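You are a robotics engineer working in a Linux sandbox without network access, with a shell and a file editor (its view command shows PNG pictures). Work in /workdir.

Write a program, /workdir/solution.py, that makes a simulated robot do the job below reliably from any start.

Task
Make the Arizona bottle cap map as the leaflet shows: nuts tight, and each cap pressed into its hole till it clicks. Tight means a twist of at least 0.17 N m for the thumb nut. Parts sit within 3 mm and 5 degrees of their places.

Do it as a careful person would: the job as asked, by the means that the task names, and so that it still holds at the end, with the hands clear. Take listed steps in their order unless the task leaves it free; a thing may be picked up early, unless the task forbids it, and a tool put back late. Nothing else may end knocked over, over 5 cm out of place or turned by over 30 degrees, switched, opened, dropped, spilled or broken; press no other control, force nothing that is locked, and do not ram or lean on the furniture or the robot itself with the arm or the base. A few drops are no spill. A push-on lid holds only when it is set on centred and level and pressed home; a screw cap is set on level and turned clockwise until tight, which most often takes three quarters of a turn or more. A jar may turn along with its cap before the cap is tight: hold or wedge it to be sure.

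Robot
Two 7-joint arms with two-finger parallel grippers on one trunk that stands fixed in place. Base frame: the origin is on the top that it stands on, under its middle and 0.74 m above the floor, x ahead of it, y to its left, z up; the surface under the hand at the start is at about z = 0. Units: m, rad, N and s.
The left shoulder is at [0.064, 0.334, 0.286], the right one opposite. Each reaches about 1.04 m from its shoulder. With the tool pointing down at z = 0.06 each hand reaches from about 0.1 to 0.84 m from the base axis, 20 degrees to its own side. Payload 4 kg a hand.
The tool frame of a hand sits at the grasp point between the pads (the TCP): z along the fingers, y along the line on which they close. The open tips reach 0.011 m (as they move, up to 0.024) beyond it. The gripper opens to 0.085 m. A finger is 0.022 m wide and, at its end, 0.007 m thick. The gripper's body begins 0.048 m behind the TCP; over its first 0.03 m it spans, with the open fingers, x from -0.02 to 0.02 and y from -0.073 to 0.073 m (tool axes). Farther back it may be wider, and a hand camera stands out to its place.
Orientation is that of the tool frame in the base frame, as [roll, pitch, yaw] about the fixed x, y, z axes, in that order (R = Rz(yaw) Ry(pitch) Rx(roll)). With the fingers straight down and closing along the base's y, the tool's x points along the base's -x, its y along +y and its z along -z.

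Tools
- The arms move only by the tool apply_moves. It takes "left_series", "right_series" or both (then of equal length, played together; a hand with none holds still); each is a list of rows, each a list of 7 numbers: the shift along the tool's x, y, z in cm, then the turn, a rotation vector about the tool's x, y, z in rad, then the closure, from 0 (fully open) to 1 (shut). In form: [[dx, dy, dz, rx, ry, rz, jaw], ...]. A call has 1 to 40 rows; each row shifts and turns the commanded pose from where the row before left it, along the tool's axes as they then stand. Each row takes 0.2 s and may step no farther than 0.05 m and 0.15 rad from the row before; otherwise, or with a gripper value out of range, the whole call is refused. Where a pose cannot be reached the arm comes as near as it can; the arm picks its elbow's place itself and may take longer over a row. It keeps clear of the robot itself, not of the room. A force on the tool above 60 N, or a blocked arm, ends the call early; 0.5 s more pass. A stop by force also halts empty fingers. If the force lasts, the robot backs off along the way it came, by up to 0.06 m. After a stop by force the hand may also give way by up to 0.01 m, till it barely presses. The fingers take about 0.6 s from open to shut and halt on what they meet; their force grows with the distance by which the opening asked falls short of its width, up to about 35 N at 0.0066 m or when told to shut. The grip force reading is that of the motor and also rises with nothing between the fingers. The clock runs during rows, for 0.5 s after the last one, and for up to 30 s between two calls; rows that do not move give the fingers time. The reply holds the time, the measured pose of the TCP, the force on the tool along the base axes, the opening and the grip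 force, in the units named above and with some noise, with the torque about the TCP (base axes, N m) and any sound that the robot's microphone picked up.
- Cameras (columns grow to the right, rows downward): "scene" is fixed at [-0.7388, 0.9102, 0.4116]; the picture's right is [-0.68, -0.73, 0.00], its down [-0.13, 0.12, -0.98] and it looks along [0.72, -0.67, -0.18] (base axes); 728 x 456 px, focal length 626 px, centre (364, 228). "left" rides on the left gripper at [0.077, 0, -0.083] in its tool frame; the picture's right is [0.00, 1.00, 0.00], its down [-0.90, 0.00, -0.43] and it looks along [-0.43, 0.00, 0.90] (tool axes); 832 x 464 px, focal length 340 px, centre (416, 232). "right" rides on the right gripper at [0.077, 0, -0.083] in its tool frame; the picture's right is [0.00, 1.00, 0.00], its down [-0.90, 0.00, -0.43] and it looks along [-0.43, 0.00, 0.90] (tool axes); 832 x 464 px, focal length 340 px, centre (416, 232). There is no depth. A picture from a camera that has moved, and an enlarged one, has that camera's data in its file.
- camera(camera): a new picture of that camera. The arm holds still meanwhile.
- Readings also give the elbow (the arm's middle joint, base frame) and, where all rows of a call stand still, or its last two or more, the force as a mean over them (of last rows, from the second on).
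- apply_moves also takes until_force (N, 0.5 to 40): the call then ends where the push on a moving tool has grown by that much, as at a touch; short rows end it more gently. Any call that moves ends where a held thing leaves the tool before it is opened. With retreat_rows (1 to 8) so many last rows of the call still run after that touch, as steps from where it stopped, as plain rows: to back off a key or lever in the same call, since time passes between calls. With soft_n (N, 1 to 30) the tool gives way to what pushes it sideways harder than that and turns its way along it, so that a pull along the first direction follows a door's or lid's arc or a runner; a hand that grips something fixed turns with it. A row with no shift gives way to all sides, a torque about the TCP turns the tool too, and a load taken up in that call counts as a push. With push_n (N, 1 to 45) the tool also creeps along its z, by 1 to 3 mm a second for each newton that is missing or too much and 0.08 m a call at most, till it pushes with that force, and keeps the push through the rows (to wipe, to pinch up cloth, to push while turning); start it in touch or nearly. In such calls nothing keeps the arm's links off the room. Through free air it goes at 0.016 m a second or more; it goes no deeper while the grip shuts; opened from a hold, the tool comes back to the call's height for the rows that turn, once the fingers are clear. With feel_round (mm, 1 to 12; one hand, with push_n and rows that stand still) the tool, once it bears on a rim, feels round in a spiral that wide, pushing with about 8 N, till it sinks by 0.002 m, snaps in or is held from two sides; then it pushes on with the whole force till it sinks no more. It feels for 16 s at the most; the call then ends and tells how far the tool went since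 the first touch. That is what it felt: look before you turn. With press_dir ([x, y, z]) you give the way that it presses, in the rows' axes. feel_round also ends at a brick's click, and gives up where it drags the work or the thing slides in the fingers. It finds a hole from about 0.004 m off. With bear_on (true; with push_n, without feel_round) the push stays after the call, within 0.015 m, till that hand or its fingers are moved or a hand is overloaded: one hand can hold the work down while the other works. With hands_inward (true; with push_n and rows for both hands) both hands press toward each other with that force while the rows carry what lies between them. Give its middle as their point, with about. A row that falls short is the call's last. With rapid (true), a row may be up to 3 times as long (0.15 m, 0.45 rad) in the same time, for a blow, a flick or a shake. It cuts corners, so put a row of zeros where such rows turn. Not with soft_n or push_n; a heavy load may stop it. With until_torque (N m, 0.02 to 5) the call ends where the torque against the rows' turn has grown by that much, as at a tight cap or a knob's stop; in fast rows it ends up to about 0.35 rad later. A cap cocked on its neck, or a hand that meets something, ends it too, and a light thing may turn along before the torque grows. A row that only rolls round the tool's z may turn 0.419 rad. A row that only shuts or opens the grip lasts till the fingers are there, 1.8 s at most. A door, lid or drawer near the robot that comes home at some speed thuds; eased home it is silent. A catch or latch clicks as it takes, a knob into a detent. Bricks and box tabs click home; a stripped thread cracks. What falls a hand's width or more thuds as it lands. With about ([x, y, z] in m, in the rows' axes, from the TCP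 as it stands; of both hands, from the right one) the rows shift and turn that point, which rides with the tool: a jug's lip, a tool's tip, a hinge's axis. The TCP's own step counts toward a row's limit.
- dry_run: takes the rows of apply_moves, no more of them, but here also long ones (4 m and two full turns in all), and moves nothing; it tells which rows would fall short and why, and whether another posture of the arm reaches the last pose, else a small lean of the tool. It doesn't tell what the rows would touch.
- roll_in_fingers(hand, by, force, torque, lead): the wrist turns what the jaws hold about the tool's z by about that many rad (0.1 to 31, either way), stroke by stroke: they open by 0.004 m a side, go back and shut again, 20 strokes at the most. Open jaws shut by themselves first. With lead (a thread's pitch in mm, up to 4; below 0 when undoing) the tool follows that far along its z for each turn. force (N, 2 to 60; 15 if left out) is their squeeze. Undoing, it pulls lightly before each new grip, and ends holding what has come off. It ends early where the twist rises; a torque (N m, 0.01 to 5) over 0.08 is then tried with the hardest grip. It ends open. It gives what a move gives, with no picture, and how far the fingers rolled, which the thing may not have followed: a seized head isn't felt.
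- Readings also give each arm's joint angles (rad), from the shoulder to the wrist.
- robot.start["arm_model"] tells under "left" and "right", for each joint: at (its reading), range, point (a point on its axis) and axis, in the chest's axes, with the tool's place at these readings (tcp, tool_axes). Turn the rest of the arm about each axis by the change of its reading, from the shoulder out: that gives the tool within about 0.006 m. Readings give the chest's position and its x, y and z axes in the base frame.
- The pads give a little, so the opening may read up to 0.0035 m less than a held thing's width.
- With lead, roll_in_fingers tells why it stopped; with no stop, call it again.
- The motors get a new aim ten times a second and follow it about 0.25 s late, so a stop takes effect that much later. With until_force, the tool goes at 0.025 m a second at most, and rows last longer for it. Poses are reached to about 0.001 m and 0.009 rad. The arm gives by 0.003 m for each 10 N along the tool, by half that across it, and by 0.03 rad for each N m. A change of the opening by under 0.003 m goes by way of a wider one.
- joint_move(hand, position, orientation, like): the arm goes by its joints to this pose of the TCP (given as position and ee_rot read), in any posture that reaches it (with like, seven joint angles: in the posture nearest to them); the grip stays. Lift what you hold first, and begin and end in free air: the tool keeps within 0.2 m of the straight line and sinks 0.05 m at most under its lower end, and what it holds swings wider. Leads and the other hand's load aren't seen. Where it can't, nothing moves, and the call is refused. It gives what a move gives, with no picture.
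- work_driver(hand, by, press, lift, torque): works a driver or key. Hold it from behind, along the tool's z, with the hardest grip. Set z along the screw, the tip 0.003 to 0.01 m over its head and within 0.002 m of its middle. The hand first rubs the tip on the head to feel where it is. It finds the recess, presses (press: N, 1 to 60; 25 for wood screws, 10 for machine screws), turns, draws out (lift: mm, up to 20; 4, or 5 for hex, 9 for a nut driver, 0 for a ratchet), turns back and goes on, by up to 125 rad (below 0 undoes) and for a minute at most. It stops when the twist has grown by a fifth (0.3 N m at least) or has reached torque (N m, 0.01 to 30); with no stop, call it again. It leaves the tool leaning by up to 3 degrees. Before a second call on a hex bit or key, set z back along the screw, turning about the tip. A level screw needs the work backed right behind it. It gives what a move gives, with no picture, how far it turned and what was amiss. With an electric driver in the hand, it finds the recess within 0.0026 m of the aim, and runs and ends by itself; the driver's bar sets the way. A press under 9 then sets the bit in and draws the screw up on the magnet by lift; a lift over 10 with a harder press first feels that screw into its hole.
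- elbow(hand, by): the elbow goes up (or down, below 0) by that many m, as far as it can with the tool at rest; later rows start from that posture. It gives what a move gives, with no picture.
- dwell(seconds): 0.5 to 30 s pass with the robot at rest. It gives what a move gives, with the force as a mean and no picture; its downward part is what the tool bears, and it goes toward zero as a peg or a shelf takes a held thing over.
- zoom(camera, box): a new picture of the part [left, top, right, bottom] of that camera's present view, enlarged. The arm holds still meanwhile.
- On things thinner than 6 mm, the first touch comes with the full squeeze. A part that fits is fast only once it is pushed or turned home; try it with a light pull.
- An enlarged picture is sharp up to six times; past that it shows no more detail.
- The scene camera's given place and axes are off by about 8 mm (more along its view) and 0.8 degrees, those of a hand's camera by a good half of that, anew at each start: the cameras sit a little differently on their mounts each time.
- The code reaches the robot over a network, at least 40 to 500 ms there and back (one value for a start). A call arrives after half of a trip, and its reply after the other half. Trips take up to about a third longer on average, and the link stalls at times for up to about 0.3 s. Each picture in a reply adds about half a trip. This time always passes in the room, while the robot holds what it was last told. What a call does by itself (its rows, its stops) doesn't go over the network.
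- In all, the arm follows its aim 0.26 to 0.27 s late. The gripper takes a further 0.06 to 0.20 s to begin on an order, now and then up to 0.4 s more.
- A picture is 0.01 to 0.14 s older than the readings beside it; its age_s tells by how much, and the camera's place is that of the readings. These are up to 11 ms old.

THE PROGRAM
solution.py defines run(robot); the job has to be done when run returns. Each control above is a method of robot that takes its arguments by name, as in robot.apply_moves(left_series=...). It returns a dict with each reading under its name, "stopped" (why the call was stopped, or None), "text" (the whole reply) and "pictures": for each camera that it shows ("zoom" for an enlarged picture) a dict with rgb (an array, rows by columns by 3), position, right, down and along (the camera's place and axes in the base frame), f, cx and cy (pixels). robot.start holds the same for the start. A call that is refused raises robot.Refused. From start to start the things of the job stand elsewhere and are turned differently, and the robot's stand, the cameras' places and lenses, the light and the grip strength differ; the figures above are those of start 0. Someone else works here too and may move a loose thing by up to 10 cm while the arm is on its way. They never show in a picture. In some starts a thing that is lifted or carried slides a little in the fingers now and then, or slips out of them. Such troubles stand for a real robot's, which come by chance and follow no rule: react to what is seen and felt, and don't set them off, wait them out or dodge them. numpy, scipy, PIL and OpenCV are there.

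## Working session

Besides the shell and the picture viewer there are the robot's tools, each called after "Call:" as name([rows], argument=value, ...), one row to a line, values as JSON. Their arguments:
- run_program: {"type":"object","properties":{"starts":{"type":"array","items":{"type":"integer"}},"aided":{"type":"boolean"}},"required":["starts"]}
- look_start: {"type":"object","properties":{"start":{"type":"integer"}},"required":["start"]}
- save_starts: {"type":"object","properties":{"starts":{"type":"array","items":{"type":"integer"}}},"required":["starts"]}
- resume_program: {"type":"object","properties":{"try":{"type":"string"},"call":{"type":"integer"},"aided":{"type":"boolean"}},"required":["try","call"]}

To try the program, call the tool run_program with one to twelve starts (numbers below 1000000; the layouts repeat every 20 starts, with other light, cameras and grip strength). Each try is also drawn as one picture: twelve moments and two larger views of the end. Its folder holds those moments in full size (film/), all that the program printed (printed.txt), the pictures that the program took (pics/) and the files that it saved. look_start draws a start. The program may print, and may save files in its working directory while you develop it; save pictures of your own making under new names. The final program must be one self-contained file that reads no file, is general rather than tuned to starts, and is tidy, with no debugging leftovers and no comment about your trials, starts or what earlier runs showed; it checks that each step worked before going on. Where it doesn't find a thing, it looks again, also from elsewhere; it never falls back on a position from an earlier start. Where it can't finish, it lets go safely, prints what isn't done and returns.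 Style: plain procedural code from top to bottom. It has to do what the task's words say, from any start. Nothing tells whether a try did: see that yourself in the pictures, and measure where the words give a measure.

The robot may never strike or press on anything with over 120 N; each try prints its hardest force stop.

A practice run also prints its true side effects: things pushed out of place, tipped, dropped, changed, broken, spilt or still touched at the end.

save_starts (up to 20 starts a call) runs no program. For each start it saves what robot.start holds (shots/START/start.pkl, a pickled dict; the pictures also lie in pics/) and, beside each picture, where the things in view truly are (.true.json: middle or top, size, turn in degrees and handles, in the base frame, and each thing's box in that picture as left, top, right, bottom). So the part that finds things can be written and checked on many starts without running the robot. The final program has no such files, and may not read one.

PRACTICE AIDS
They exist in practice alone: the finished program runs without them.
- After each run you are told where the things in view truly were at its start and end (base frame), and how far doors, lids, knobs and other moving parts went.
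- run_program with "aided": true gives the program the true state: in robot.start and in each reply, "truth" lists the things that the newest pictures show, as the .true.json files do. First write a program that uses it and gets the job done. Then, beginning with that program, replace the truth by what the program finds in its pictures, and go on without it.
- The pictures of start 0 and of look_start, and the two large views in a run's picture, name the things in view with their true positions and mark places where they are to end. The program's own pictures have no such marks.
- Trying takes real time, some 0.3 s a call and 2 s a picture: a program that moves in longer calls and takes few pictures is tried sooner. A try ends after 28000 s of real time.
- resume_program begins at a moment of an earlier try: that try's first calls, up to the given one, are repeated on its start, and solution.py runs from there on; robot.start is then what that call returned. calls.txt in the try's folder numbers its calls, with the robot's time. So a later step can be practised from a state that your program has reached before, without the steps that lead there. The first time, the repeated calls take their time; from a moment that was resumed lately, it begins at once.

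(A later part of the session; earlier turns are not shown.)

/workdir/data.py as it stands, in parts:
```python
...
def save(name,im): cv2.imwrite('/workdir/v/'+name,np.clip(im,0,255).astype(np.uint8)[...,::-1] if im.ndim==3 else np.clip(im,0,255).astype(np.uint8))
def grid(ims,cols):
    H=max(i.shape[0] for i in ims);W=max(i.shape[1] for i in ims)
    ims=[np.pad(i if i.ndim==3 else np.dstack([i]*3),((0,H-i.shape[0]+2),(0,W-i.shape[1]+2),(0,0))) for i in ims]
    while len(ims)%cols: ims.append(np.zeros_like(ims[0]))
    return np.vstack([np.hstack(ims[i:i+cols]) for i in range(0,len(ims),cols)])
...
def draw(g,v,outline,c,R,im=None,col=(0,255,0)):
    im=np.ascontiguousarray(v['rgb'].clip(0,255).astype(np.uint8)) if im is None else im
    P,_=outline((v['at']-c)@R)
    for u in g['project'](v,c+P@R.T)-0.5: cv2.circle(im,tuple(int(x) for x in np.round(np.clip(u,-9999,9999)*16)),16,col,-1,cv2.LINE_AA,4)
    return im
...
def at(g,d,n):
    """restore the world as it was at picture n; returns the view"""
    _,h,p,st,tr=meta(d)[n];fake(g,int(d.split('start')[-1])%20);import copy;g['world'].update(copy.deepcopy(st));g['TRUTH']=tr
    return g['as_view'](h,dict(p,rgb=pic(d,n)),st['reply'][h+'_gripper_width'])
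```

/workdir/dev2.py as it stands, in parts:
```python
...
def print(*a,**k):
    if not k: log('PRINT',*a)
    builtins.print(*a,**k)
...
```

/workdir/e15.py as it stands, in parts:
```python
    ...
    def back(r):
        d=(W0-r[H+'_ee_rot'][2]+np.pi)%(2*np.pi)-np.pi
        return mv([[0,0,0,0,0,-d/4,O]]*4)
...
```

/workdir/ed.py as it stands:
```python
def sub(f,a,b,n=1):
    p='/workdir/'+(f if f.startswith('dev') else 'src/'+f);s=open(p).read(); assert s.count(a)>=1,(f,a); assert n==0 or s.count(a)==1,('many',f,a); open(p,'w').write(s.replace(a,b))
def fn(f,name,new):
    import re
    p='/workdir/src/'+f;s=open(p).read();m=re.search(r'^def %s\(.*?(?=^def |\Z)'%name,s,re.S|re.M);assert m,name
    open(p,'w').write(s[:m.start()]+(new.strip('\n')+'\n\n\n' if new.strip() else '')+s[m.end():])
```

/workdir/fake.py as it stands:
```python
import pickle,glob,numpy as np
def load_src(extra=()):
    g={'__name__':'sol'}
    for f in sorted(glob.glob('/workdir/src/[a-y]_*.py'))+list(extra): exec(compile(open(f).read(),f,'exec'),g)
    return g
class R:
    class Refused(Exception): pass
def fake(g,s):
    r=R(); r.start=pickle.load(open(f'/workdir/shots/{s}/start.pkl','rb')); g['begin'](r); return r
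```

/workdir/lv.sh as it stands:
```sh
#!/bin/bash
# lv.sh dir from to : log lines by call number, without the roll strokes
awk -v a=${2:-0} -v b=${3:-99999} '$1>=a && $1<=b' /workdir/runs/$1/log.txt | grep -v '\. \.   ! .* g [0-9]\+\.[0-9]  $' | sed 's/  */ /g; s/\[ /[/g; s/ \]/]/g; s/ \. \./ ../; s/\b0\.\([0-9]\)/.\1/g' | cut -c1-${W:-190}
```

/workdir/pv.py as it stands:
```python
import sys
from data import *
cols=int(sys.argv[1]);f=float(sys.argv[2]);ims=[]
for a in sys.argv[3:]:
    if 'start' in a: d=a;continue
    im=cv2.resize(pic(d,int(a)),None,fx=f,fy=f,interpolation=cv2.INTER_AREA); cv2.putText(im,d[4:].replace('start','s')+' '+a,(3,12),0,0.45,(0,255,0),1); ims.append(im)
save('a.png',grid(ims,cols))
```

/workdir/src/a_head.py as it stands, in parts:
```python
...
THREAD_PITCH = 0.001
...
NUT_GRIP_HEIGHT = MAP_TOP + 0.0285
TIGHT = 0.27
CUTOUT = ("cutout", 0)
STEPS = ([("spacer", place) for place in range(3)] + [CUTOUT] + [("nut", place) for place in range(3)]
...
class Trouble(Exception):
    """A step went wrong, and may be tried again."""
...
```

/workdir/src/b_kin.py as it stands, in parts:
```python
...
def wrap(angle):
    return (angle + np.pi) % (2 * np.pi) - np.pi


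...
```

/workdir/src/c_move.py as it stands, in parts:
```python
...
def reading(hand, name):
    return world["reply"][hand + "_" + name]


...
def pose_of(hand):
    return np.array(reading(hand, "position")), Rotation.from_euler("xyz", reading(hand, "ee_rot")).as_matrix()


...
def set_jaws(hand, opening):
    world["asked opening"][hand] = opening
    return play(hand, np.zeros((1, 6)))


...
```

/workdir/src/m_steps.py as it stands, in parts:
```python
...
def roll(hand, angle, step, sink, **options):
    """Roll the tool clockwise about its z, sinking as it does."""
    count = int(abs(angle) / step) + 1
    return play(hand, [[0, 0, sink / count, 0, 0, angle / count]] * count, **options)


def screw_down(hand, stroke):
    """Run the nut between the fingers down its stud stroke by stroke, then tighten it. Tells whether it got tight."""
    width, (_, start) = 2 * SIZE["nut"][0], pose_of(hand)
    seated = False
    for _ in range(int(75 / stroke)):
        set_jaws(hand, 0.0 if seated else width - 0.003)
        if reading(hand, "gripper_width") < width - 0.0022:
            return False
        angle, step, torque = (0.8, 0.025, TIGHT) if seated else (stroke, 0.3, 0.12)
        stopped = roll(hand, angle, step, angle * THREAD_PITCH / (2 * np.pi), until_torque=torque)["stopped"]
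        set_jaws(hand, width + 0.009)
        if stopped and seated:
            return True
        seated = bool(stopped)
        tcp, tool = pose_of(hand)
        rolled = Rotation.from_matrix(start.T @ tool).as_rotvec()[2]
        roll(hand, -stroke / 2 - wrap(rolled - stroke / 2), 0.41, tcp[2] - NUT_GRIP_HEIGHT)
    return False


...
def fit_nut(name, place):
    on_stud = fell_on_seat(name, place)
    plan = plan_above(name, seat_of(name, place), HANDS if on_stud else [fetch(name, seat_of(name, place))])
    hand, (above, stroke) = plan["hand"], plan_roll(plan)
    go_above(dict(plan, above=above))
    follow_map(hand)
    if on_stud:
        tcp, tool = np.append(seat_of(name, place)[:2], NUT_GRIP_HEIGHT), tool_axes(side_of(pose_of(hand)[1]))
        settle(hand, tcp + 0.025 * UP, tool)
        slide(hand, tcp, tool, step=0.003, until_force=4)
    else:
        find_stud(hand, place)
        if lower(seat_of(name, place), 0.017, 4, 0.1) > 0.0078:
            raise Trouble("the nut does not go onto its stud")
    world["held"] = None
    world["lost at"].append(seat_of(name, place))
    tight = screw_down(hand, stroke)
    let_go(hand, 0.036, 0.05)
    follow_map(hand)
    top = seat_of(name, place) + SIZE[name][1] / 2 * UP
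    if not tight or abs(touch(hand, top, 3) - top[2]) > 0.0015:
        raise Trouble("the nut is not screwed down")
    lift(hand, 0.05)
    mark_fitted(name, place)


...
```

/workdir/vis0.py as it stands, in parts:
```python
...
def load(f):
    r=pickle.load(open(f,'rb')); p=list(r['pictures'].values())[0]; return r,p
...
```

```bash
cd /workdir; cat runs/033_start5/printed.txt | cut -c1-120; grep "^29[0-2] " runs/031_start0/moves.txt | cut -c1-150
```

```text
open wr 1.391 Mz 0.01 Fz -0.2  [-151.0, -91.0]
loosened wr 0.592 Mz -0.03 Fz 0.1  [-112.0, -91.0]
ut 0.04 base 0.05 wr 0.304 Mz 0.02 Fz 0.3 row 16 
     wr 0.590 Mz 0.0 Fz 0.0  [-129.0, -91.0]
ut 0.07 base -0.01 wr 0.380 Mz -0.07 Fz -0.5 row 12 
     wr 0.592 Mz 0.0 Fz 0.0  [-140.0, -91.0]
ut 0.10 base 0.02 wr 0.574 Mz -0.08 Fz -0.2 row 3  
     wr 0.594 Mz 0.01 Fz -0.5  [-141.0, -91.0]
ut 0.13 base 0.00 wr 0.382 Mz -0.01 Fz -0.3 row 11 
     wr 0.597 Mz 0.02 Fz 0.1  [-145.0, -91.0]
ut 0.16 base -0.04 wr 0.273 Mz -0.16 Fz -0.1 row 18 
     wr 0.591 Mz -0.02 Fz -0.1  [-149.0, -91.0]
ut 0.19 base 0.03 wr 0.180 Mz -0.13 Fz 0.3 row 22 
     wr 0.597 Mz 0.01 Fz 0.3  [-151.0, -91.0]
ut 0.22 base -0.03 wr 0.143 Mz -0.06 Fz 0.2 row 24 
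     wr 0.597 Mz 0.01 Fz -0.3  [-153.0, -91.0]
ut 0.25 base 0.05 wr -0.206 Mz 0.15 Fz 0.1  
     wr 0.595 Mz 0.02 Fz 0.0  [-155.0, -91.0]
ut 0.28 base -0.04 wr -0.202 Mz 0.16 Fz -0.1  
     wr 0.597 Mz 0.01 Fz 0.4  [-157.0, -91.0]
loosened wr 0.590 Mz 0.01 Fz -0.8  [-156.0, -91.0]
z [0.4329, 0.1699, 0.0772]
pushed wr 0.595 Mz 0.0 Fz 24.4  
press 25 ut 0.10 wr 0.593 Mz 0.03 Fz 1.5 row 6  [-156.0, -91.0]
press 25 ut 0.16 wr 0.590 Mz 0.03 Fz 1.5 row 7  [-156.0, -91.0]
press 25 ut 0.22 wr 0.381 Mz 0.01 Fz 1.9 row 17 [-156.0, -91.0]
press 25 ut 0.28 wr -0.007 Mz 0.23 Fz 25.8  [-157.0, -91.0]
press 25 ut 0.34 wr 0.002 Mz 0.26 Fz 27.4  [-157.0, -91.0]
loosened wr 0.590 Mz 0.0 Fz -0.4  [-156.0, -91.0]
z [0.434, 0.1671, 0.077]
pushed wr 0.597 Mz 0.15 Fz 43.1  
press 44 ut 0.10 wr 0.595 Mz -0.02 Fz 1.2 row 6  [-156.0, -91.0]
press 44 ut 0.16 wr 0.585 Mz 0.01 Fz 1.8 row 7  [-156.0, -91.0]
press 44 ut 0.22 wr 0.590 Mz -0.02 Fz 2.3 row 6  [-156.0, -91.0]
press 44 ut 0.28 wr 0.587 Mz 0.01 Fz 2.0 row 7  [-156.0, -91.0]
press 44 ut 0.34 wr 0.588 Mz 0.0 Fz 2.5 row 6  [-156.0, -91.0]
290 553.3 a r 1 p [0.3751, 0.1056, 0.0665] F [-0.3, -0.3, -0.2] M [0.02, 0.05, 0.0] w 0.0339 g 0.0 j [1.12, 0.8, 0.3, 1.5, -0.28, 0.88, -0.87]  
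291 556.5 a r 8 p [0.3747, 0.1058, 0.0676] F [-0.8, -0.6, -0.4] M [0.0, -0.03, -0.02] w 0.0339 g 0.1 j [0.43, 1.06, -1.03, 1.47, 0.96, 1.16, 1.11]  
292 557.6 a r 1 p [0.3743, 0.1053, 0.0677] F [-1.3, -2.5, 1.0] M [-0.05, 0.01, 0.03] w 0.0248 g 34.5 j [0.44, 1.06, -1.03, 1.47, 0.95, 1.16, 1.11]  
```

```bash
cd /workdir
cat > /tmp/ed4.py <<'EOF'
from ed import *
fn('m_steps.py','screw_down','''def twist(hand, opening, angle, step, torque):
    """One stroke on the nut between the fingers: grip, roll, let go and roll back. Tells whether it met that torque."""
    _, start = pose_of(hand)
    set_jaws(hand, opening)
    if reading(hand, "gripper_width") < NUT_WIDTH - 0.0018:
        raise Trouble("the nut is not between the fingers")
    stopped = roll(hand, angle, step, angle * THREAD_PITCH / (2 * np.pi), until_torque=torque)["stopped"]
    set_jaws(hand, NUT_WIDTH + 0.009)
    tcp, tool = pose_of(hand)
    rolled = angle / 2 + wrap(Rotation.from_matrix(start.T @ tool).as_rotvec()[2] - angle / 2)
    roll(hand, -rolled, 0.41, tcp[2] - NUT_GRIP_HEIGHT)
    return "torque" in (stopped or "")


def screw_down(hand, stroke):
    """Run the nut down its stud with a moderate grip, then tighten it slowly with the hardest, to well past what is asked."""
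    set_jaws(hand, 0.0)
    moderate = NUT_WIDTH - 0.0066 * min(1, RUNNING_SQUEEZE / max(reading(hand, "grasp_force"), 1))
    for count in range(int(75 / stroke)):
        seated = twist(hand, moderate, stroke, 0.3, 0.11) or count * stroke > 45
        if seated and twist(hand, 0.0, 0.8, 0.025, TIGHT):
            if not twist(hand, 0.0, 0.8, 0.025, TIGHT + 0.1):
                twist(hand, 0.0, 0.8, 0.025, TIGHT + 0.1)
            return
    raise Trouble("the nut does not get tight")
''')
sub('a_head.py','TIGHT = 0.27\n','NUT_WIDTH = 0.0246\nRUNNING_SQUEEZE = 15\nTIGHT = 0.18\n')
sub('m_steps.py','    tight = screw_down(hand, stroke)\n','    screw_down(hand, stroke)\n')
sub('m_steps.py','if not tight or abs(touch','if abs(touch')
EOF
PYTHONPATH=. python3 /tmp/ed4.py; grep -n "PRINT" runs/031_start12/log.txt | cut -c1-90; ./lv.sh 031_start12 595 720 | grep -v "identify V[0-9]* .*None" | head -70
```

```text
265: 646 1142.2 PRINT yellow 1: the cap does not lie in its hole
284: 688 1198.0 PRINT yellow 1: the cap does not go home in its hole
301: 717 1230.2 PRINT yellow 1: the cap does not lie in its hole
647:1292 2076.2 PRINT yellow 1: no yellow part could be picked up
752:1515 2344.9 PRINT yellow 1: no yellow part could be picked up
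 597 1080.8 . ! l z .0383 F [-.1, .5, -.4] Mz .0 w .0308 g 9.7 
 599 1084.5 . = pick red([.3006 -.305 .0212] .58) plan(left .13 lean 0 side -30 tcp [.3006 -.305 .0384]) -> True 
 599 1084.5 . = plan_put [.3802 .035 .039] -> plan(left .07 lean 0 side -45 tcp [.3803 .0349 .0636]) 
 601 1088.1 . = fit_board [V601] [.3201 .0016 -1.6853] .0380 -> [[.3204 .0016 -1.6848],.6257] 
 607 1092.5 . = refit_held -> None held(red [-.0003 -.0001 .0179] ax [-.028 -.002 -1.])
 610 1098.1 . = lower [.3804 .035 .039] .0180 2 .3000 -> .0047 
 613 1100.1 . = seen_on_seat V613 red 2 -> cap([.3799 .0348 .039] .63) 
 618 1104.0 . ! l z .0653 F [-.5, .4, 2.3] Mz -.01 w .0002 g 24.9 stopped in row 19 (left hand): the force on the tool changed by as much as was asked; the commanded pose now l ['heard: snap
 618 1108.4 . = touch left [.3804 .035 .0421] 18 -> .0412 
 619 1109.6 > fit_cap yellow 0
 619 1109.6 . = best_grip yellow [.4179 .0035 .039] .0000 -> plan(left .14 lean 0 side -15 tcp [.4291 -.2431 .0384]) 
 622 1115.1 . = identify V622 [.4291 -.2431 .0211] .0220 [yellow] yellow([.4291 -.2431 .0211] .00) -> yellow([.429 -.2428 .0212] .56) 
 631 1123.6 . ! l z .0388 F [-.4, -.5, -.1] Mz .0 w .0314 g 12.5 
 633 1127.6 . = pick yellow([.429 -.2428 .0212] .56) plan(left .14 lean 0 side -15 tcp [.429 -.2428 .0384]) -> True 
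 633 1127.6 . = plan_put [.4179 .0035 .039] -> plan(left .06 lean 0 side 45 tcp [.4177 .0034 .0636]) 
 635 1130.8 . = fit_board [V635] [.3204 .0016 -1.6848] .0380 -> [[.3207 .0011 -1.6826],.5293] 
 637 1132.0 . = refit_held -> None held(yellow [-.0002 .0001 .018] ax [-.012 .016 -1.])
 643 1140.1 . = lower [.4181 .0033 .039] .0180 2 .3000 -> .0045 
 646 1142.2 . = seen_on_seat V646 yellow 0 -> None 
 646 1142.2 PRINT yellow 1: the cap does not lie in its hole
 646 1142.2 > back_off [.4181 .0033 .039]
 647 1143.5 > locate_map
 649 1144.9 . = fit_board [V649] [.3207 .0011 -1.6826] .0380 -> [[.3199 .0008 -1.6818],.5414] 
 649 1144.9 > fit_cap yellow 0
 650 1144.9 . = seen_on_seat V650 yellow 0 -> None 
 650 1144.9 . > inspect [[.4181 .0033 .044]] .0450
 651 1144.9 .. = identify V651 [.4181 .0033 .044] .0450 [yellow] -> yellow([.4065 -.0076 .0411] .36) 
 651 1144.9 . = best_grip yellow [.4173 .003 .039] .0000 -> plan(right .40 lean 0 side -30 tcp [.4291 -.305 .0384]) 
 655 1154.7 . = identify V655 [.4291 -.305 .0211] .0220 [yellow] yellow([.4291 -.305 .0211] .00) -> yellow([.4291 -.3051 .0212] .53) 
 662 1161.4 . ! r z .038 F [1.1, .1, .2] Mz -.01 w .0307 g 10.1 
 664 1165.2 . = pick yellow([.4291 -.3051 .0212] .53) plan(right .40 lean 0 side -30 tcp [.4291 -.3051 .0384]) -> True 
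 664 1165.2 . = plan_put [.4173 .003 .039] -> plan(right .25 lean 0 side 45 tcp [.4176 .0033 .0636]) 
 666 1167.8 . = fit_board [V666] [.3199 .0008 -1.6818] .0380 -> [[.3213 .0023 -1.687],.5331] 
 671 1171.6 . = refit_held -> None held(yellow [-.0007 -.0001 .0174] ax [-.028 -.008 -1.])
 672 1175.4 . = lower [.4188 .0041 .039] .0180 2 .3000 -> .0052 
 675 1178.2 . = seen_on_seat V675 yellow 0 -> cap([.4187 .0045 .039] .36) 
 682 1188.4 . = touch right [.4188 .0041 .0421] 18 -> .0492 
 687 1196.8 . = touch right [.4188 .0041 .0421] 30 -> .0428 
 688 1198.0 PRINT yellow 1: the cap does not go home in its hole
 688 1198.0 > back_off [.4188 .0041 .039]
 688 1198.0 > locate_map
 690 1199.4 . = fit_board [V690] [.3213 .0023 -1.687] .0380 -> [[.3206 .0013 -1.688],.5407] 
 690 1199.4 > fit_cap yellow 0
 691 1199.4 . = seen_on_seat V691 yellow 0 -> None 
 691 1199.4 . > inspect [[.4188 .0041 .044]] .0450
 692 1199.4 .. = identify V692 [.4188 .0041 .044] .0450 [yellow] -> yellow([.4284 .0125 .0411] .37) 
 692 1199.4 . = best_grip yellow [.418 .003 .039] .0000 -> plan(right .68 lean 0 side -45 tcp [.3651 -.4289 .0384]) 
 695 1205.7 . = identify V695 [.3651 -.4289 .0211] .0220 [yellow] yellow([.3651 -.4289 .0211] .00) -> yellow([.3652 -.4287 .0212] .56) 
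 707 1216.5 . ! r z .0389 F [-.4, -.2, .8] Mz .0 w .0312 g 13.0 
 709 1220.3 . = pick yellow([.3652 -.4287 .0212] .56) plan(right .68 lean 0 side -45 tcp [.3652 -.4287 .0384]) -> True 
 709 1220.3 . = plan_put [.418 .003 .039] -> plan(right .65 lean 0 side 45 tcp [.4181 .003 .0636]) 
 711 1224.0 . = fit_board [V711] [.3206 .0013 -1.688] .0380 -> [[.3207 .002 -1.6868],.4719] 
 713 1225.2 . = refit_held -> None held(yellow [-.0001 -.0003 .0186] ax [-.023 .017 -1.])
 714 1228.0 . = lower [.4182 .0038 .039] .0180 2 .3000 -> .0091 
 717 1230.2 . = seen_on_seat V717 yellow 0 -> None 
 717 1230.2 PRINT yellow 1: the cap does not lie in its hole
 717 1230.2 > back_off [.4182 .0038 .039]
 717 1230.2 > locate_map
 719 1231.8 . = fit_board [V719] [.3207 .002 -1.6868] .0380 -> [[.3202 .0014 -1.6847],.5255] 
 719 1231.8 > fit_cap yellow 0
 720 1231.8 . = seen_on_seat V720 yellow 0 -> None 
 720 1231.8 . > inspect [[.4182 .0038 .044]] .0450
```

```bash
cd /workdir && cat > t23.py <<'EOF'
from data import *
g=load_src();W=g['world'];UP=g['UP'];ims=[]
for d,n,name,k in [('031_start12',613,'red',2),('031_start12',646,'yellow',0),('031_start12',650,'yellow',0),('031_start12',675,'yellow',0),('031_start0',531,'red',5),('031_start0',535,'red',5)]:
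    v=at(g,d,n);seat=g['seat_of'](name,k);p=g['fit_part']([v],'cap',seat,UP)
    ring=g['joined']([g['raised'](g['circle'](0,r,32),.00315) for r in g['RING_EDGES']])
    rs=g['fit_outline']([v],lambda _:ring,p['centre'],np.eye(3),np.full(6,5e-4),(0.001,))[2]
    T=[(t['centre'],t.get('tilt')) for t in g['TRUTH'] if 'cap' in t['name'] and np.linalg.norm(np.array(t['centre'])-seat)<.02]
    print(d,n,seat,p['centre'],round(p['score'],2),'ring',round(rs,2),T)
    ims.append(cv2.resize(draw(g,v,g['part_outline']('cap'),p['centre'],np.eye(3)),None,fx=.6,fy=.6,interpolation=cv2.INTER_AREA))
save('a.png',grid(ims,3))
EOF
python3 t23.py
```

```text
031_start12 613 [0.3804 0.035  0.039 ] [0.3799 0.0348 0.039 ] 0.63 ring 0.81 [([0.38, 0.035, 0.04], 0)]
031_start12 646 [0.4181 0.0033 0.039 ] [0.4189 0.0041 0.039 ] 0.18 ring 0.14 [([0.407, -0.008, 0.041], 0)]
031_start12 650 [0.4173 0.003  0.039 ] [0.4163 0.0017 0.039 ] 0.17 ring 0.13 [([0.407, -0.008, 0.041], 0)]
031_start12 675 [0.4188 0.0041 0.039 ] [0.4187 0.0045 0.039 ] 0.36 ring 0.4 [([0.407, -0.008, 0.041], 0), ([0.419, 0.004, 0.044], 20)]
031_start0 531 [0.2833 0.0841 0.039 ] [0.2831 0.0845 0.039 ] 0.28 ring 0.29 [([0.281, 0.084, 0.04], 8)]
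031_start0 535 [0.2833 0.0842 0.039 ] [0.282  0.0845 0.039 ] 0.38 ring 0.5 [([0.281, 0.084, 0.04], 8)]
```

View /workdir/v/a.png

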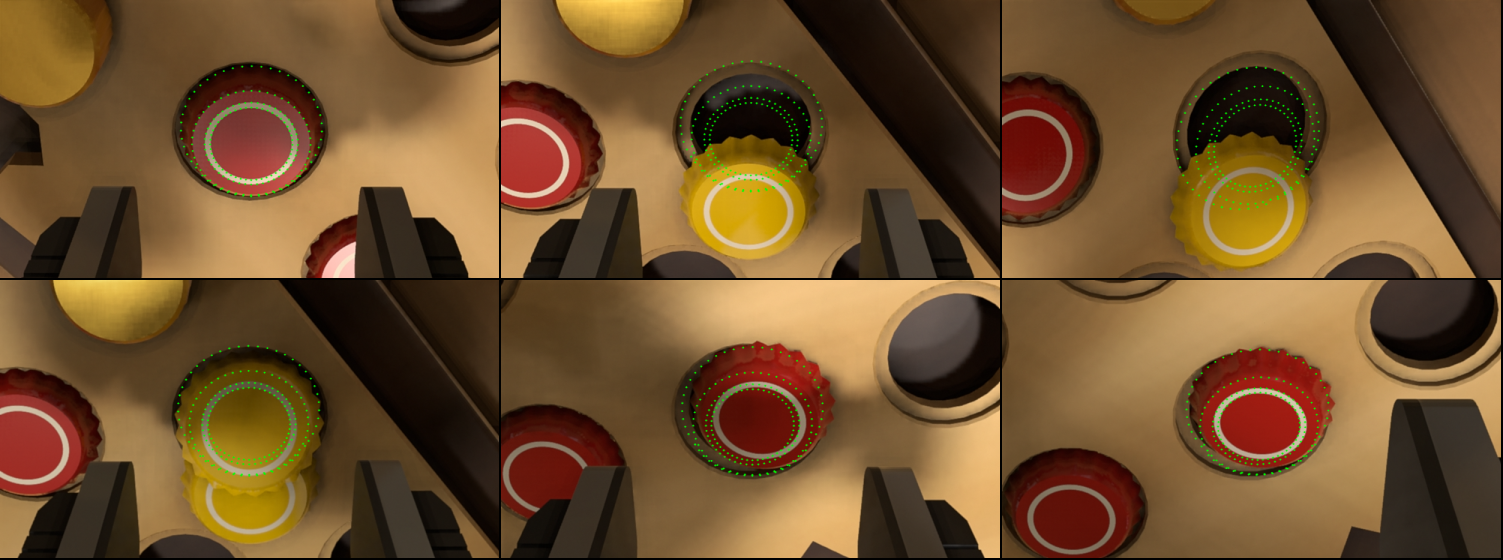

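```bash
cd /workdir && grep -E "^(60[7-9]|61[0-2]|63[6-9]|64[0-5]) " runs/031_start12/moves.txt | sed 's/j \[[^]]*\]//' | cut -c1-150; grep -E "^(52[6-9]|530) " runs/031_start0/moves.txt | sed 's/j \[[^]]*\]//' | cut -c1-150; grep -h "lower \|seen_on_seat\|touch\|refit" runs/031_start0/log.txt | awk '$1>470' | sed 's/  */ /g; s/\b0\.\([0-9]\)/.\1/g' | cut -d= -f2 | cut -c1-90 | paste - - - - | cut -c1-330; python3 pv.py 3 0.6 031_start12 635 637 607
```

```text
608 1093.5 a l 1 p [0.3809, 0.034, 0.0743] F [-0.6, 0.1, 0.1] M [0.0, 0.01, 0.01] w 0.0308 g 10.3   
609 1094.3 a l 1 p [0.3808, 0.0345, 0.0754] F [-0.3, 1.1, -0.7] M [0.01, 0.01, -0.01] w 0.0308 g 9.7   
610 1098.1 a l 22 p [0.3803, 0.0356, 0.0616] F [-0.2, 0.2, -0.1] M [0.04, -0.04, 0.0] w 0.0308 g 10.0  stopped in row 16 (left hand): the force on the
611 1099.1 a l 1 p [0.3803, 0.0356, 0.0615] F [-0.1, 0.4, 0.7] M [0.0, 0.0, 0.03] w 0.0378 g 0.1   
612 1100.1 a l 2 p [0.3804, 0.035, 0.0967] F [-0.1, 0.1, -0.2] M [0.02, -0.02, 0.03] w 0.0378 g 0.0   
636 1132.0 a l 2 p [0.4177, 0.003, 0.0744] F [0.4, -0.7, -0.4] M [-0.01, -0.02, 0.0] w 0.0314 g 12.6   
638 1133.1 a l 1 p [0.4189, 0.0027, 0.0756] F [0.8, 0.5, 0.0] M [0.01, 0.01, -0.02] w 0.0314 g 12.3   
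639 1133.9 a l 1 p [0.4178, 0.0039, 0.0746] F [-1.0, -0.4, -1.0] M [0.0, 0.01, -0.01] w 0.0314 g 12.6   
640 1134.7 a l 1 p [0.4179, 0.0027, 0.0748] F [-0.4, 0.3, 0.0] M [-0.01, 0.0, -0.02] w 0.0314 g 12.3   
641 1135.5 a l 1 p [0.418, 0.0039, 0.0757] F [0.2, 1.1, 0.6] M [-0.04, -0.01, 0.01] w 0.0314 g 12.4   
642 1136.4 a l 1 p [0.419, 0.0036, 0.0743] F [1.2, -0.5, -0.1] M [-0.01, 0.0, -0.03] w 0.0314 g 12.2   
643 1140.1 a l 21 p [0.4192, 0.0039, 0.0615] F [0.5, -0.1, 1.4] M [0.0, 0.0, 0.0] w 0.0314 g 12.6  stopped in row 16 (left hand): the force on the too
644 1141.2 a l 1 p [0.4192, 0.0039, 0.0614] F [0.0, -1.1, -0.2] M [-0.04, 0.01, -0.01] w 0.0383 g 0.0   
645 1142.2 a l 2 p [0.4187, 0.0033, 0.0973] F [-0.4, 0.6, 0.2] M [0.03, 0.0, 0.01] w 0.0383 g 0.0   
527 969.4 a l 1 p [0.283, 0.0831, 0.0742] F [1.1, 0.1, 1.0] M [-0.02, 0.03, 0.02] w 0.0301 g 9.0   
528 973.1 a l 22 p [0.2817, 0.0825, 0.0616] F [0.1, -0.7, 0.5] M [0.02, 0.02, 0.02] w 0.0301 g 9.7  stopped in row 15 (left hand): the force on the to
529 974.3 a l 1 p [0.2817, 0.0824, 0.0615] F [0.7, 0.5, 0.1] M [0.03, -0.01, 0.0] w 0.0385 g 0.1   
530 975.4 a l 2 p [0.2833, 0.0824, 0.0958] F [-0.5, -0.1, 0.6] M [0.0, -0.04, 0.03] w 0.0385 g 0.1   
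 refit_held -> None held(red [-.0006 -.0001 .0181] ax [-.019 -.019 -1. ])	 lower [.3301 .0861 .039 ] .0180 2 .3000 -> .0044 	 seen_on_seat V496 red 2 -> cap([.3301 .0853 .039 ] .57) 	 touch right [.3301 .0861 .0421] 18 -> .0414 
 refit_held -> None held(red [-.0011 -.0001 .017 ] ax [-.001 .058 -.998])	 lower [.2833 .0841 .039 ] .0180 2 .3000 -> .0056 	 seen_on_seat V531 red 5 -> None 	 seen_on_seat V535 red 5 -> cap([.282 .0845 .039 ] .38) 
 seen_on_seat V539 red 5 -> None 	 seen_on_seat V542 red 5 -> cap([.2824 .0844 .039 ] .38) 	 seen_on_seat V546 red 5 -> None 	 seen_on_seat V549 red 5 -> cap([.2819 .0845 .039 ] .38) 
 seen_on_seat V553 red 5 -> None 	 seen_on_seat V556 red 5 -> cap([.282 .0845 .039 ] .38) 	 seen_on_seat V560 red 5 -> cap([.282 .0841 .039 ] .30) 	 touch left [.2833 .084 .0421] 18 -> .0431 
 touch left [.2833 .084 .0421] 30 -> .0414 	 refit_held -> None held(yellow [-.0003 -.0002 .0179] ax [-.024 -.001 -1. ])	 lower [.3726 .0614 .039 ] .0180 2 .3000 -> .0045 	 seen_on_seat V598 yellow 0 -> cap([.3729 .0621 .039 ] .53) 
 touch left [.3726 .0614 .0421] 18 -> .0416 	 refit_held -> None held(yellow [-.0004 -.0002 .0173] ax [-.009 .008 -1. ])	 lower [.333 .0328 .039 ] .0180 2 .3000 -> .0051 	 seen_on_seat V638 yellow 3 -> cap([.3335 .0324 .039 ] .50) 
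 touch left [.333 .0328 .0421] 18 -> .0413 	 refit_held -> None held(white [-.0004 -.0002 .0175] ax [-.023 -.007 -1. ])	 lower [.2859 .0306 .039 ] .0180 2 .3000 -> .0051 	 seen_on_seat V672 white 6 -> cap([.2863 .0304 .039 ] .67) 
 touch left [.2859 .0306 .0421] 18 -> .0415 	 refit_held -> None held(yellow [-.0009 .0001 .0167] ax [-.003 -.035 -.999])	 lower [.3751 .0081 .039 ] .0180 2 .3000 -> .0059 	 seen_on_seat V711 yellow 1 -> cap([.3742 .0076 .039 ] .55) 
 touch right [.3751 .0081 .0421] 18 -> .0413 	 refit_held -> None held(red [-.0006 -.0003 .0178] ax [-.012 .008 -1. ])	 lower [ .3356 -.0208 .039 ] .0180 2 .3000 -> .0044 	 seen_on_seat V752 red 4 -> cap([ .3361 -.0204 .039 ] .58) 
 touch left [ .3356 -.0208 .0421] 18 -> .0414 	 refit_held -> None held(red [ .0001 -.0001 .0174] ax [-.018 -.004 -1. ])	 lower [ .2885 -.0228 .039 ] .0180 2 .3000 -> .0052 	 seen_on_seat V786 red 7 -> cap([ .2889 -.023 .039 ] .61) 
 touch left [ .2885 -.0228 .0421] 18 -> .0415 	 refit_held -> None held(blue [-.0008 0. .0178] ax [-.009 .008 -1. ])	 lower [.2384 .0821 .039 ] .0180 2 .3000 -> .0046 	 seen_on_seat V824 blue 8 -> cap([.2388 .0815 .039 ] .62) 
 touch left [.2384 .0821 .0421] 18 -> .0413 	 refit_held -> None held(blue [-.0014 -.0002 .0178] ax [-.016 -.001 -1. ])	 lower [.1993 .0642 .039 ] .0180 2 .3000 -> .0047 	 seen_on_seat V866 blue 11 -> cap([.1996 .0646 .039 ] .64) 
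 touch left [.1993 .0642 .0421] 18 -> .0414 	 refit_held -> None held(blue [-.0004 -.0002 .0184] ax [-.003 .013 -1. ])	 lower [.2411 .0284 .039 ] .0180 2 .3000 -> .0040 	 seen_on_seat V902 blue 9 -> cap([.241 .0283 .039 ] .62) 
 touch left [.2411 .0284 .0421] 18 -> .0413 	 refit_held -> None held(blue [-.0016 .0007 .0175] ax [-.021 .003 -1. ])	 lower [ .2434 -.0254 .039 ] .0180 2 .3000 -> .0051 	 seen_on_seat V951 blue 10 -> cap([ .2433 -.0259 .039 ] .61) 
 touch right [ .2434 -.0254 .0421] 18 -> .0414 	 refit_held -> None held(blue [-.0012 .0003 .0176] ax [-.016 -.002 -1. ])	 lower [ .1934 -.0299 .039 ] .0180 2 .3000 -> .0047 	 seen_on_seat V987 blue 12 -> cap([ .1935 -.0305 .039 ] .64) 
 touch right [ .1934 -.0299 .0421] 18 -> .0415 			
```

View /workdir/v/a.png

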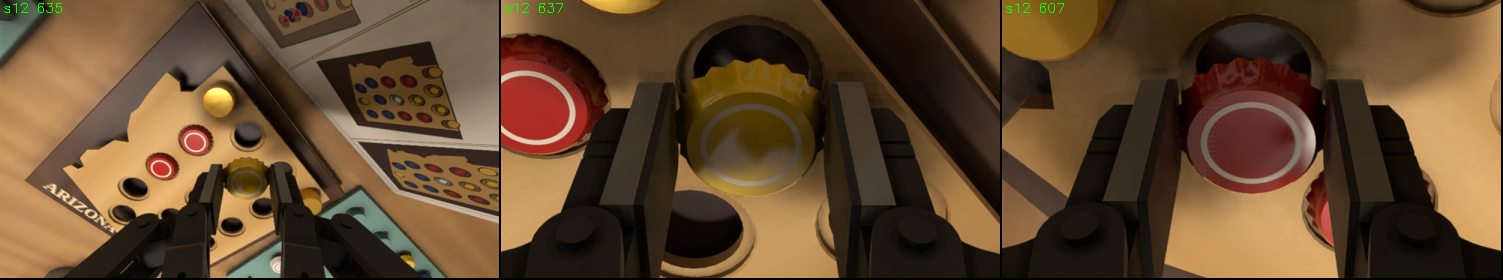

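```bash
cd /workdir && cat > solution.py <<'EOF'
import numpy as np,pickle
from scipy.spatial.transform import Rotation
def run(robot):
    H='left';O=.6;D=[];rs=np.random.default_rng(1)
    r=robot.apply_moves(left_series=[[0,0,-3,0,0,0,O],[0,0,0,0,0,.4,O],[0,0,0,0,0,.4,O],[0,0,0,0,0,.4,O],[0,0,0,0,0,.4,O]])
    R=Rotation.from_euler('xyz',r[H+'_ee_rot']).as_matrix()
    def mv(tag,d,n=1,still=0):
        t=R.T@np.array(d)/10/n
        r=robot.apply_moves(left_series=[[*map(float,t),0,0,0,O]]*n+[[0]*6+[O]]*still)
        D.append((tag,d,r[H+'_position'],r[H+'_ee_rot'],r[H+'_joint angles']))
    mv('0',[0,0,0])
    for i in range(10): mv('x',[.25,0,0])
    for i in range(10): mv('-x',[-.25,0,0])
    for i in range(10): mv('y',[0,.25,0])
    for i in range(6): mv('alt',[0,.4*(-1)**(i+1),0])
    for i in range(8): mv('z',[0,0,-1.5])
    for i in range(6): mv('zslow',[0,0,6*(-1)**i],12)
    for i in range(6): mv('zstill',[0,0,6*(-1)**i],2,6)
    for i in range(30): mv('r',list(rs.normal(0,.6,3)))
    for i in range(30): mv('rslow',list(rs.normal(0,.6,3)),8)
    pickle.dump(D,open('D.pk','wb'))
EOF
```

```text
(no output)
```

Call:
resume_program(try="031_start5", call=257, aided=true)

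```text
start 5: the program ran to its end; ended at 686 s after 118 calls; force stops 0; side effects: none; picture: runs/034_start5/film.png
truly, at the start (base frame, m): map plaque middle [0.325, 0.113, 0.024], turned -91.0 degrees; plywood state cutout middle [0.329, 0.378, 0.041], turned -85.0 degrees; spacer middle [0.262, -0.401, 0.006], turned -81.0 degrees; spacer middle [0.313, -0.27, 0.016], turned 101.0 degrees; spacer middle [0.586, -0.182, 0.006], turned -130.0 degrees; thumb nut middle [0.253, -0.132, 0.018], turned 137.0 degrees; thumb nut middle [0.153, -0.101, 0.008], turned -142.0 degrees; thumb nut middle [0.522, -0.298, 0.008], turned 142.0 degrees; yellow bottle cap middle [0.429, -0.143, 0.021], turned 0.0 degrees; yellow bottle cap middle [0.365, -0.329, 0.021], turned 0.0 degrees; red bottle cap middle [0.429, -0.081, 0.021], turned 0.0 degrees; yellow bottle cap middle [0.429, -0.205, 0.021], turned 0.0 degrees; red bottle cap middle [0.301, -0.205, 0.021], turned 0.0 degrees; red bottle cap middle [0.365, -0.205, 0.021], turned 0.0 degrees; white bottle cap middle [0.301, -0.081, 0.021], turned 0.0 degrees; red bottle cap middle [0.365, -0.267, 0.021], turned 0.0 degrees
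truly, at the end (base frame, m): map plaque middle [0.325, 0.114, 0.024], turned -91.0 degrees; plywood state cutout middle [0.329, 0.114, 0.035], turned -91.0 degrees; thumb nut middle [0.432, 0.17, 0.045], turned -151.0 degrees; thumb nut middle [0.153, -0.101, 0.008], turned -142.0 degrees; thumb nut middle [0.522, -0.298, 0.008], turned 142.0 degrees; yellow bottle cap middle [0.429, -0.143, 0.021], turned 0.0 degrees; yellow bottle cap middle [0.365, -0.329, 0.021], turned 0.0 degrees; red bottle cap middle [0.429, -0.081, 0.021], turned 0.0 degrees; yellow bottle cap middle [0.429, -0.205, 0.021], turned 0.0 degrees; red bottle cap middle [0.301, -0.205, 0.021], turned 0.0 degrees; red bottle cap middle [0.365, -0.205, 0.021], turned 0.0 degrees; white bottle cap middle [0.301, -0.081, 0.021], turned 0.0 degrees; red bottle cap middle [0.365, -0.267, 0.021], turned 0.0 degrees; blue bottle cap middle [0.365, -0.143, 0.021], turned 0.0 degrees; blue bottle cap middle [0.429, -0.329, 0.021], turned 0.0 degrees; blue bottle cap middle [0.429, -0.267, 0.021], turned 0.0 degrees
```

```bash
cd /workdir && python3 - <<'EOF'
import pickle,numpy as np
np.set_printoptions(precision=1,suppress=True,linewidth=200)
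D=pickle.load(open('runs/034_start5/D.pk','rb'))
C=np.cumsum([d[1] for d in D],0);P=(np.array([d[2] for d in D])-D[0][2])*1000;Q=np.array([d[4] for d in D])*1000
E=P-C;E-=E.mean(0)
for i,d in enumerate(D[:57]): print('%-6s'%d[0],'err',E[i],'dq',(Q[i]-Q[i-1]).round().astype(int) if i else '')
for t in('r','rslow'):
    I=[i for i,d in enumerate(D) if d[0]==t];print(t,E[I].std(0).round(2),E[I].mean(0))
    A=np.array([D[i][1] for i in I]);print(' corr with dir',[round(np.corrcoef(A[:,k],E[I,k])[0,1],2) for k in range(3)],'with prev',[round(np.corrcoef(E[np.array(I)-1,k],E[I,k])[0,1],2) for k in range(3)])
EOF
```

```text
0      err [0.  0.4 0.4] dq 
x      err [1.1 0.6 0.8] dq [-1  2  0 -4  0  0  2]
x      err [0.7 0.5 0.7] dq [0 0 0 0 0 0 0]
x      err [0.6 0.5 0.7] dq [0 0 0 0 0 0 0]
x      err [0.2 0.5 0.7] dq [0 0 0 0 0 0 0]
x      err [-0.   0.5  0.7] dq [0 0 0 0 0 0 0]
x      err [-0.2  0.5  0.7] dq [0 0 0 0 0 0 0]
x      err [0.7 0.1 0.5] dq [ 0  2  0 -3  0  3  0]
x      err [0.4 0.1 0.5] dq [0 0 0 0 0 0 0]
x      err [0.2 0.1 0.5] dq [0 0 0 0 0 0 0]
x      err [-0.1  0.1  0.5] dq [0 0 0 0 0 0 0]
-x     err [0.2 0.1 0.5] dq [0 0 0 0 0 0 0]
-x     err [0.  1.  0.5] dq [-2 -2  0  1  0 -1  1]
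-x     err [0.3 0.9 0.6] dq [0 0 0 0 0 0 0]
-x     err [0.4 0.9 0.6] dq [0 0 0 0 0 0 0]
-x     err [0.7 0.9 0.6] dq [0 0 0 0 0 0 0]
-x     err [0.9 0.9 0.6] dq [0 0 0 0 0 0 0]
-x     err [0.1 0.6 0.4] dq [ 2  0  0  2  0 -2 -1]
-x     err [0.4 0.6 0.4] dq [0 0 0 0 0 0 0]
-x     err [0.6 0.6 0.4] dq [0 0 0 0 0 0 0]
-x     err [0.8 0.6 0.4] dq [0 0 0 0 0 0 0]
y      err [0.8 0.3 0.4] dq [0 0 0 0 0 0 0]
y      err [0.8 0.1 0.4] dq [0 0 0 0 0 0 0]
y      err [ 0.8 -0.2  0.4] dq [0 0 0 0 0 0 0]
y      err [ 0.4 -0.2  0.4] dq [ 0 -2  0  4  0 -2  0]
y      err [ 0.3 -0.5  0.2] dq [0 0 0 0 0 0 0]
y      err [-0.2  0.6  0.1] dq [-2  0  0  3  0 -2  1]
y      err [-0.2  0.2  0.3] dq [ 0  0  0 -2  0  0  0]
y      err [-0.2 -0.   0.2] dq [0 0 0 0 0 0 0]
y      err [-0.2 -0.3  0.2] dq [0 0 0 0 0 0 0]
y      err [-0.2 -0.5  0.2] dq [0 0 0 0 0 0 0]
alt    err [-0.2 -0.1  0.2] dq [0 0 0 0 0 0 0]
alt    err [-0.2 -0.5  0.2] dq [0 0 0 0 0 0 0]
alt    err [-0.2 -0.1  0.2] dq [0 0 0 0 0 0 0]
alt    err [-0.2 -0.5  0.2] dq [0 0 0 0 0 0 0]
alt    err [-0.2 -0.1  0.2] dq [0 0 0 0 0 0 0]
alt    err [-0.2 -0.5  0.2] dq [0 0 0 0 0 0 0]
z      err [ 1.  -0.2  0.8] dq [-2  4  0  0  0 -1  4]
z      err [ 0.8 -0.4  1.2] dq [ 0  1  0  0  0 -4  0]
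z      err [ 0.3 -0.8  0.3] dq [ 0  4 -1  4  0 -7 -2]
z      err [ 0.1 -0.1  0.4] dq [-1  2  0  1  0 -3  2]
z      err [0.3 0.3 0.2] dq [ 0  3  0  4 -2 -7  0]
z      err [-0.1  0.2  0.2] dq [ 0  4  0  2  0 -4  2]
z      err [-0.3  0.5  0.5] dq [-2  1 -2  1  0 -3  0]
z      err [ 0.  -0.2  0.8] dq [ 2  4  0 -1  0 -4  0]
zslow  err [-0.4 -0.3  0.5] dq [  1 -12   2  -2   2  16  -4]
zslow  err [-0.4  0.1  0.1] dq [ -1  12  -2   5  -2 -19   2]
zslow  err [ 0.  -0.2 -0. ] dq [  0 -11   2  -7   2  17  -2]
zslow  err [-0.4 -0.  -0.2] dq [ -2  13  -2   7  -2 -17   2]
zslow  err [ 0.1 -0.1  0.7] dq [  2 -14   0  -7   2  19  -2]
zslow  err [ 0.  -0.6  0.4] dq [  0  12  -2   5  -2 -17   0]
zstill err [-0.2 -0.3  0.1] dq [  0 -11   2  -5   2  15   0]
zstill err [-0.2 -0.2  0.5] dq [ -2  11  -2   5  -2 -15   0]
zstill err [-0.3 -0.1  0.3] dq [  2 -12   2  -5   3  17   0]
zstill err [-0.3 -0.2  0.1] dq [ -2  12  -2   7  -1 -19   0]
zstill err [-0.5 -1.   0.1] dq [  3 -11   2  -7   1  19  -3]
zstill err [-0.2 -0.4  0.3] dq [ -3  11  -2   5  -1 -17   3]
r [0.3 0.4 0.4] [-0.1 -0.   0.2]
 corr with dir [np.float64(-0.34), np.float64(-0.13), np.float64(-0.14)] with prev [np.float64(0.3), np.float64(-0.03), np.float64(-0.05)]
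rslow [0.5 0.6 1. ] [-0.2 -0.1 -0.9]
 corr with dir [np.float64(-0.38), np.float64(0.1), np.float64(-0.11)] with prev [np.float64(0.55), np.float64(0.66), np.float64(0.86)]
```

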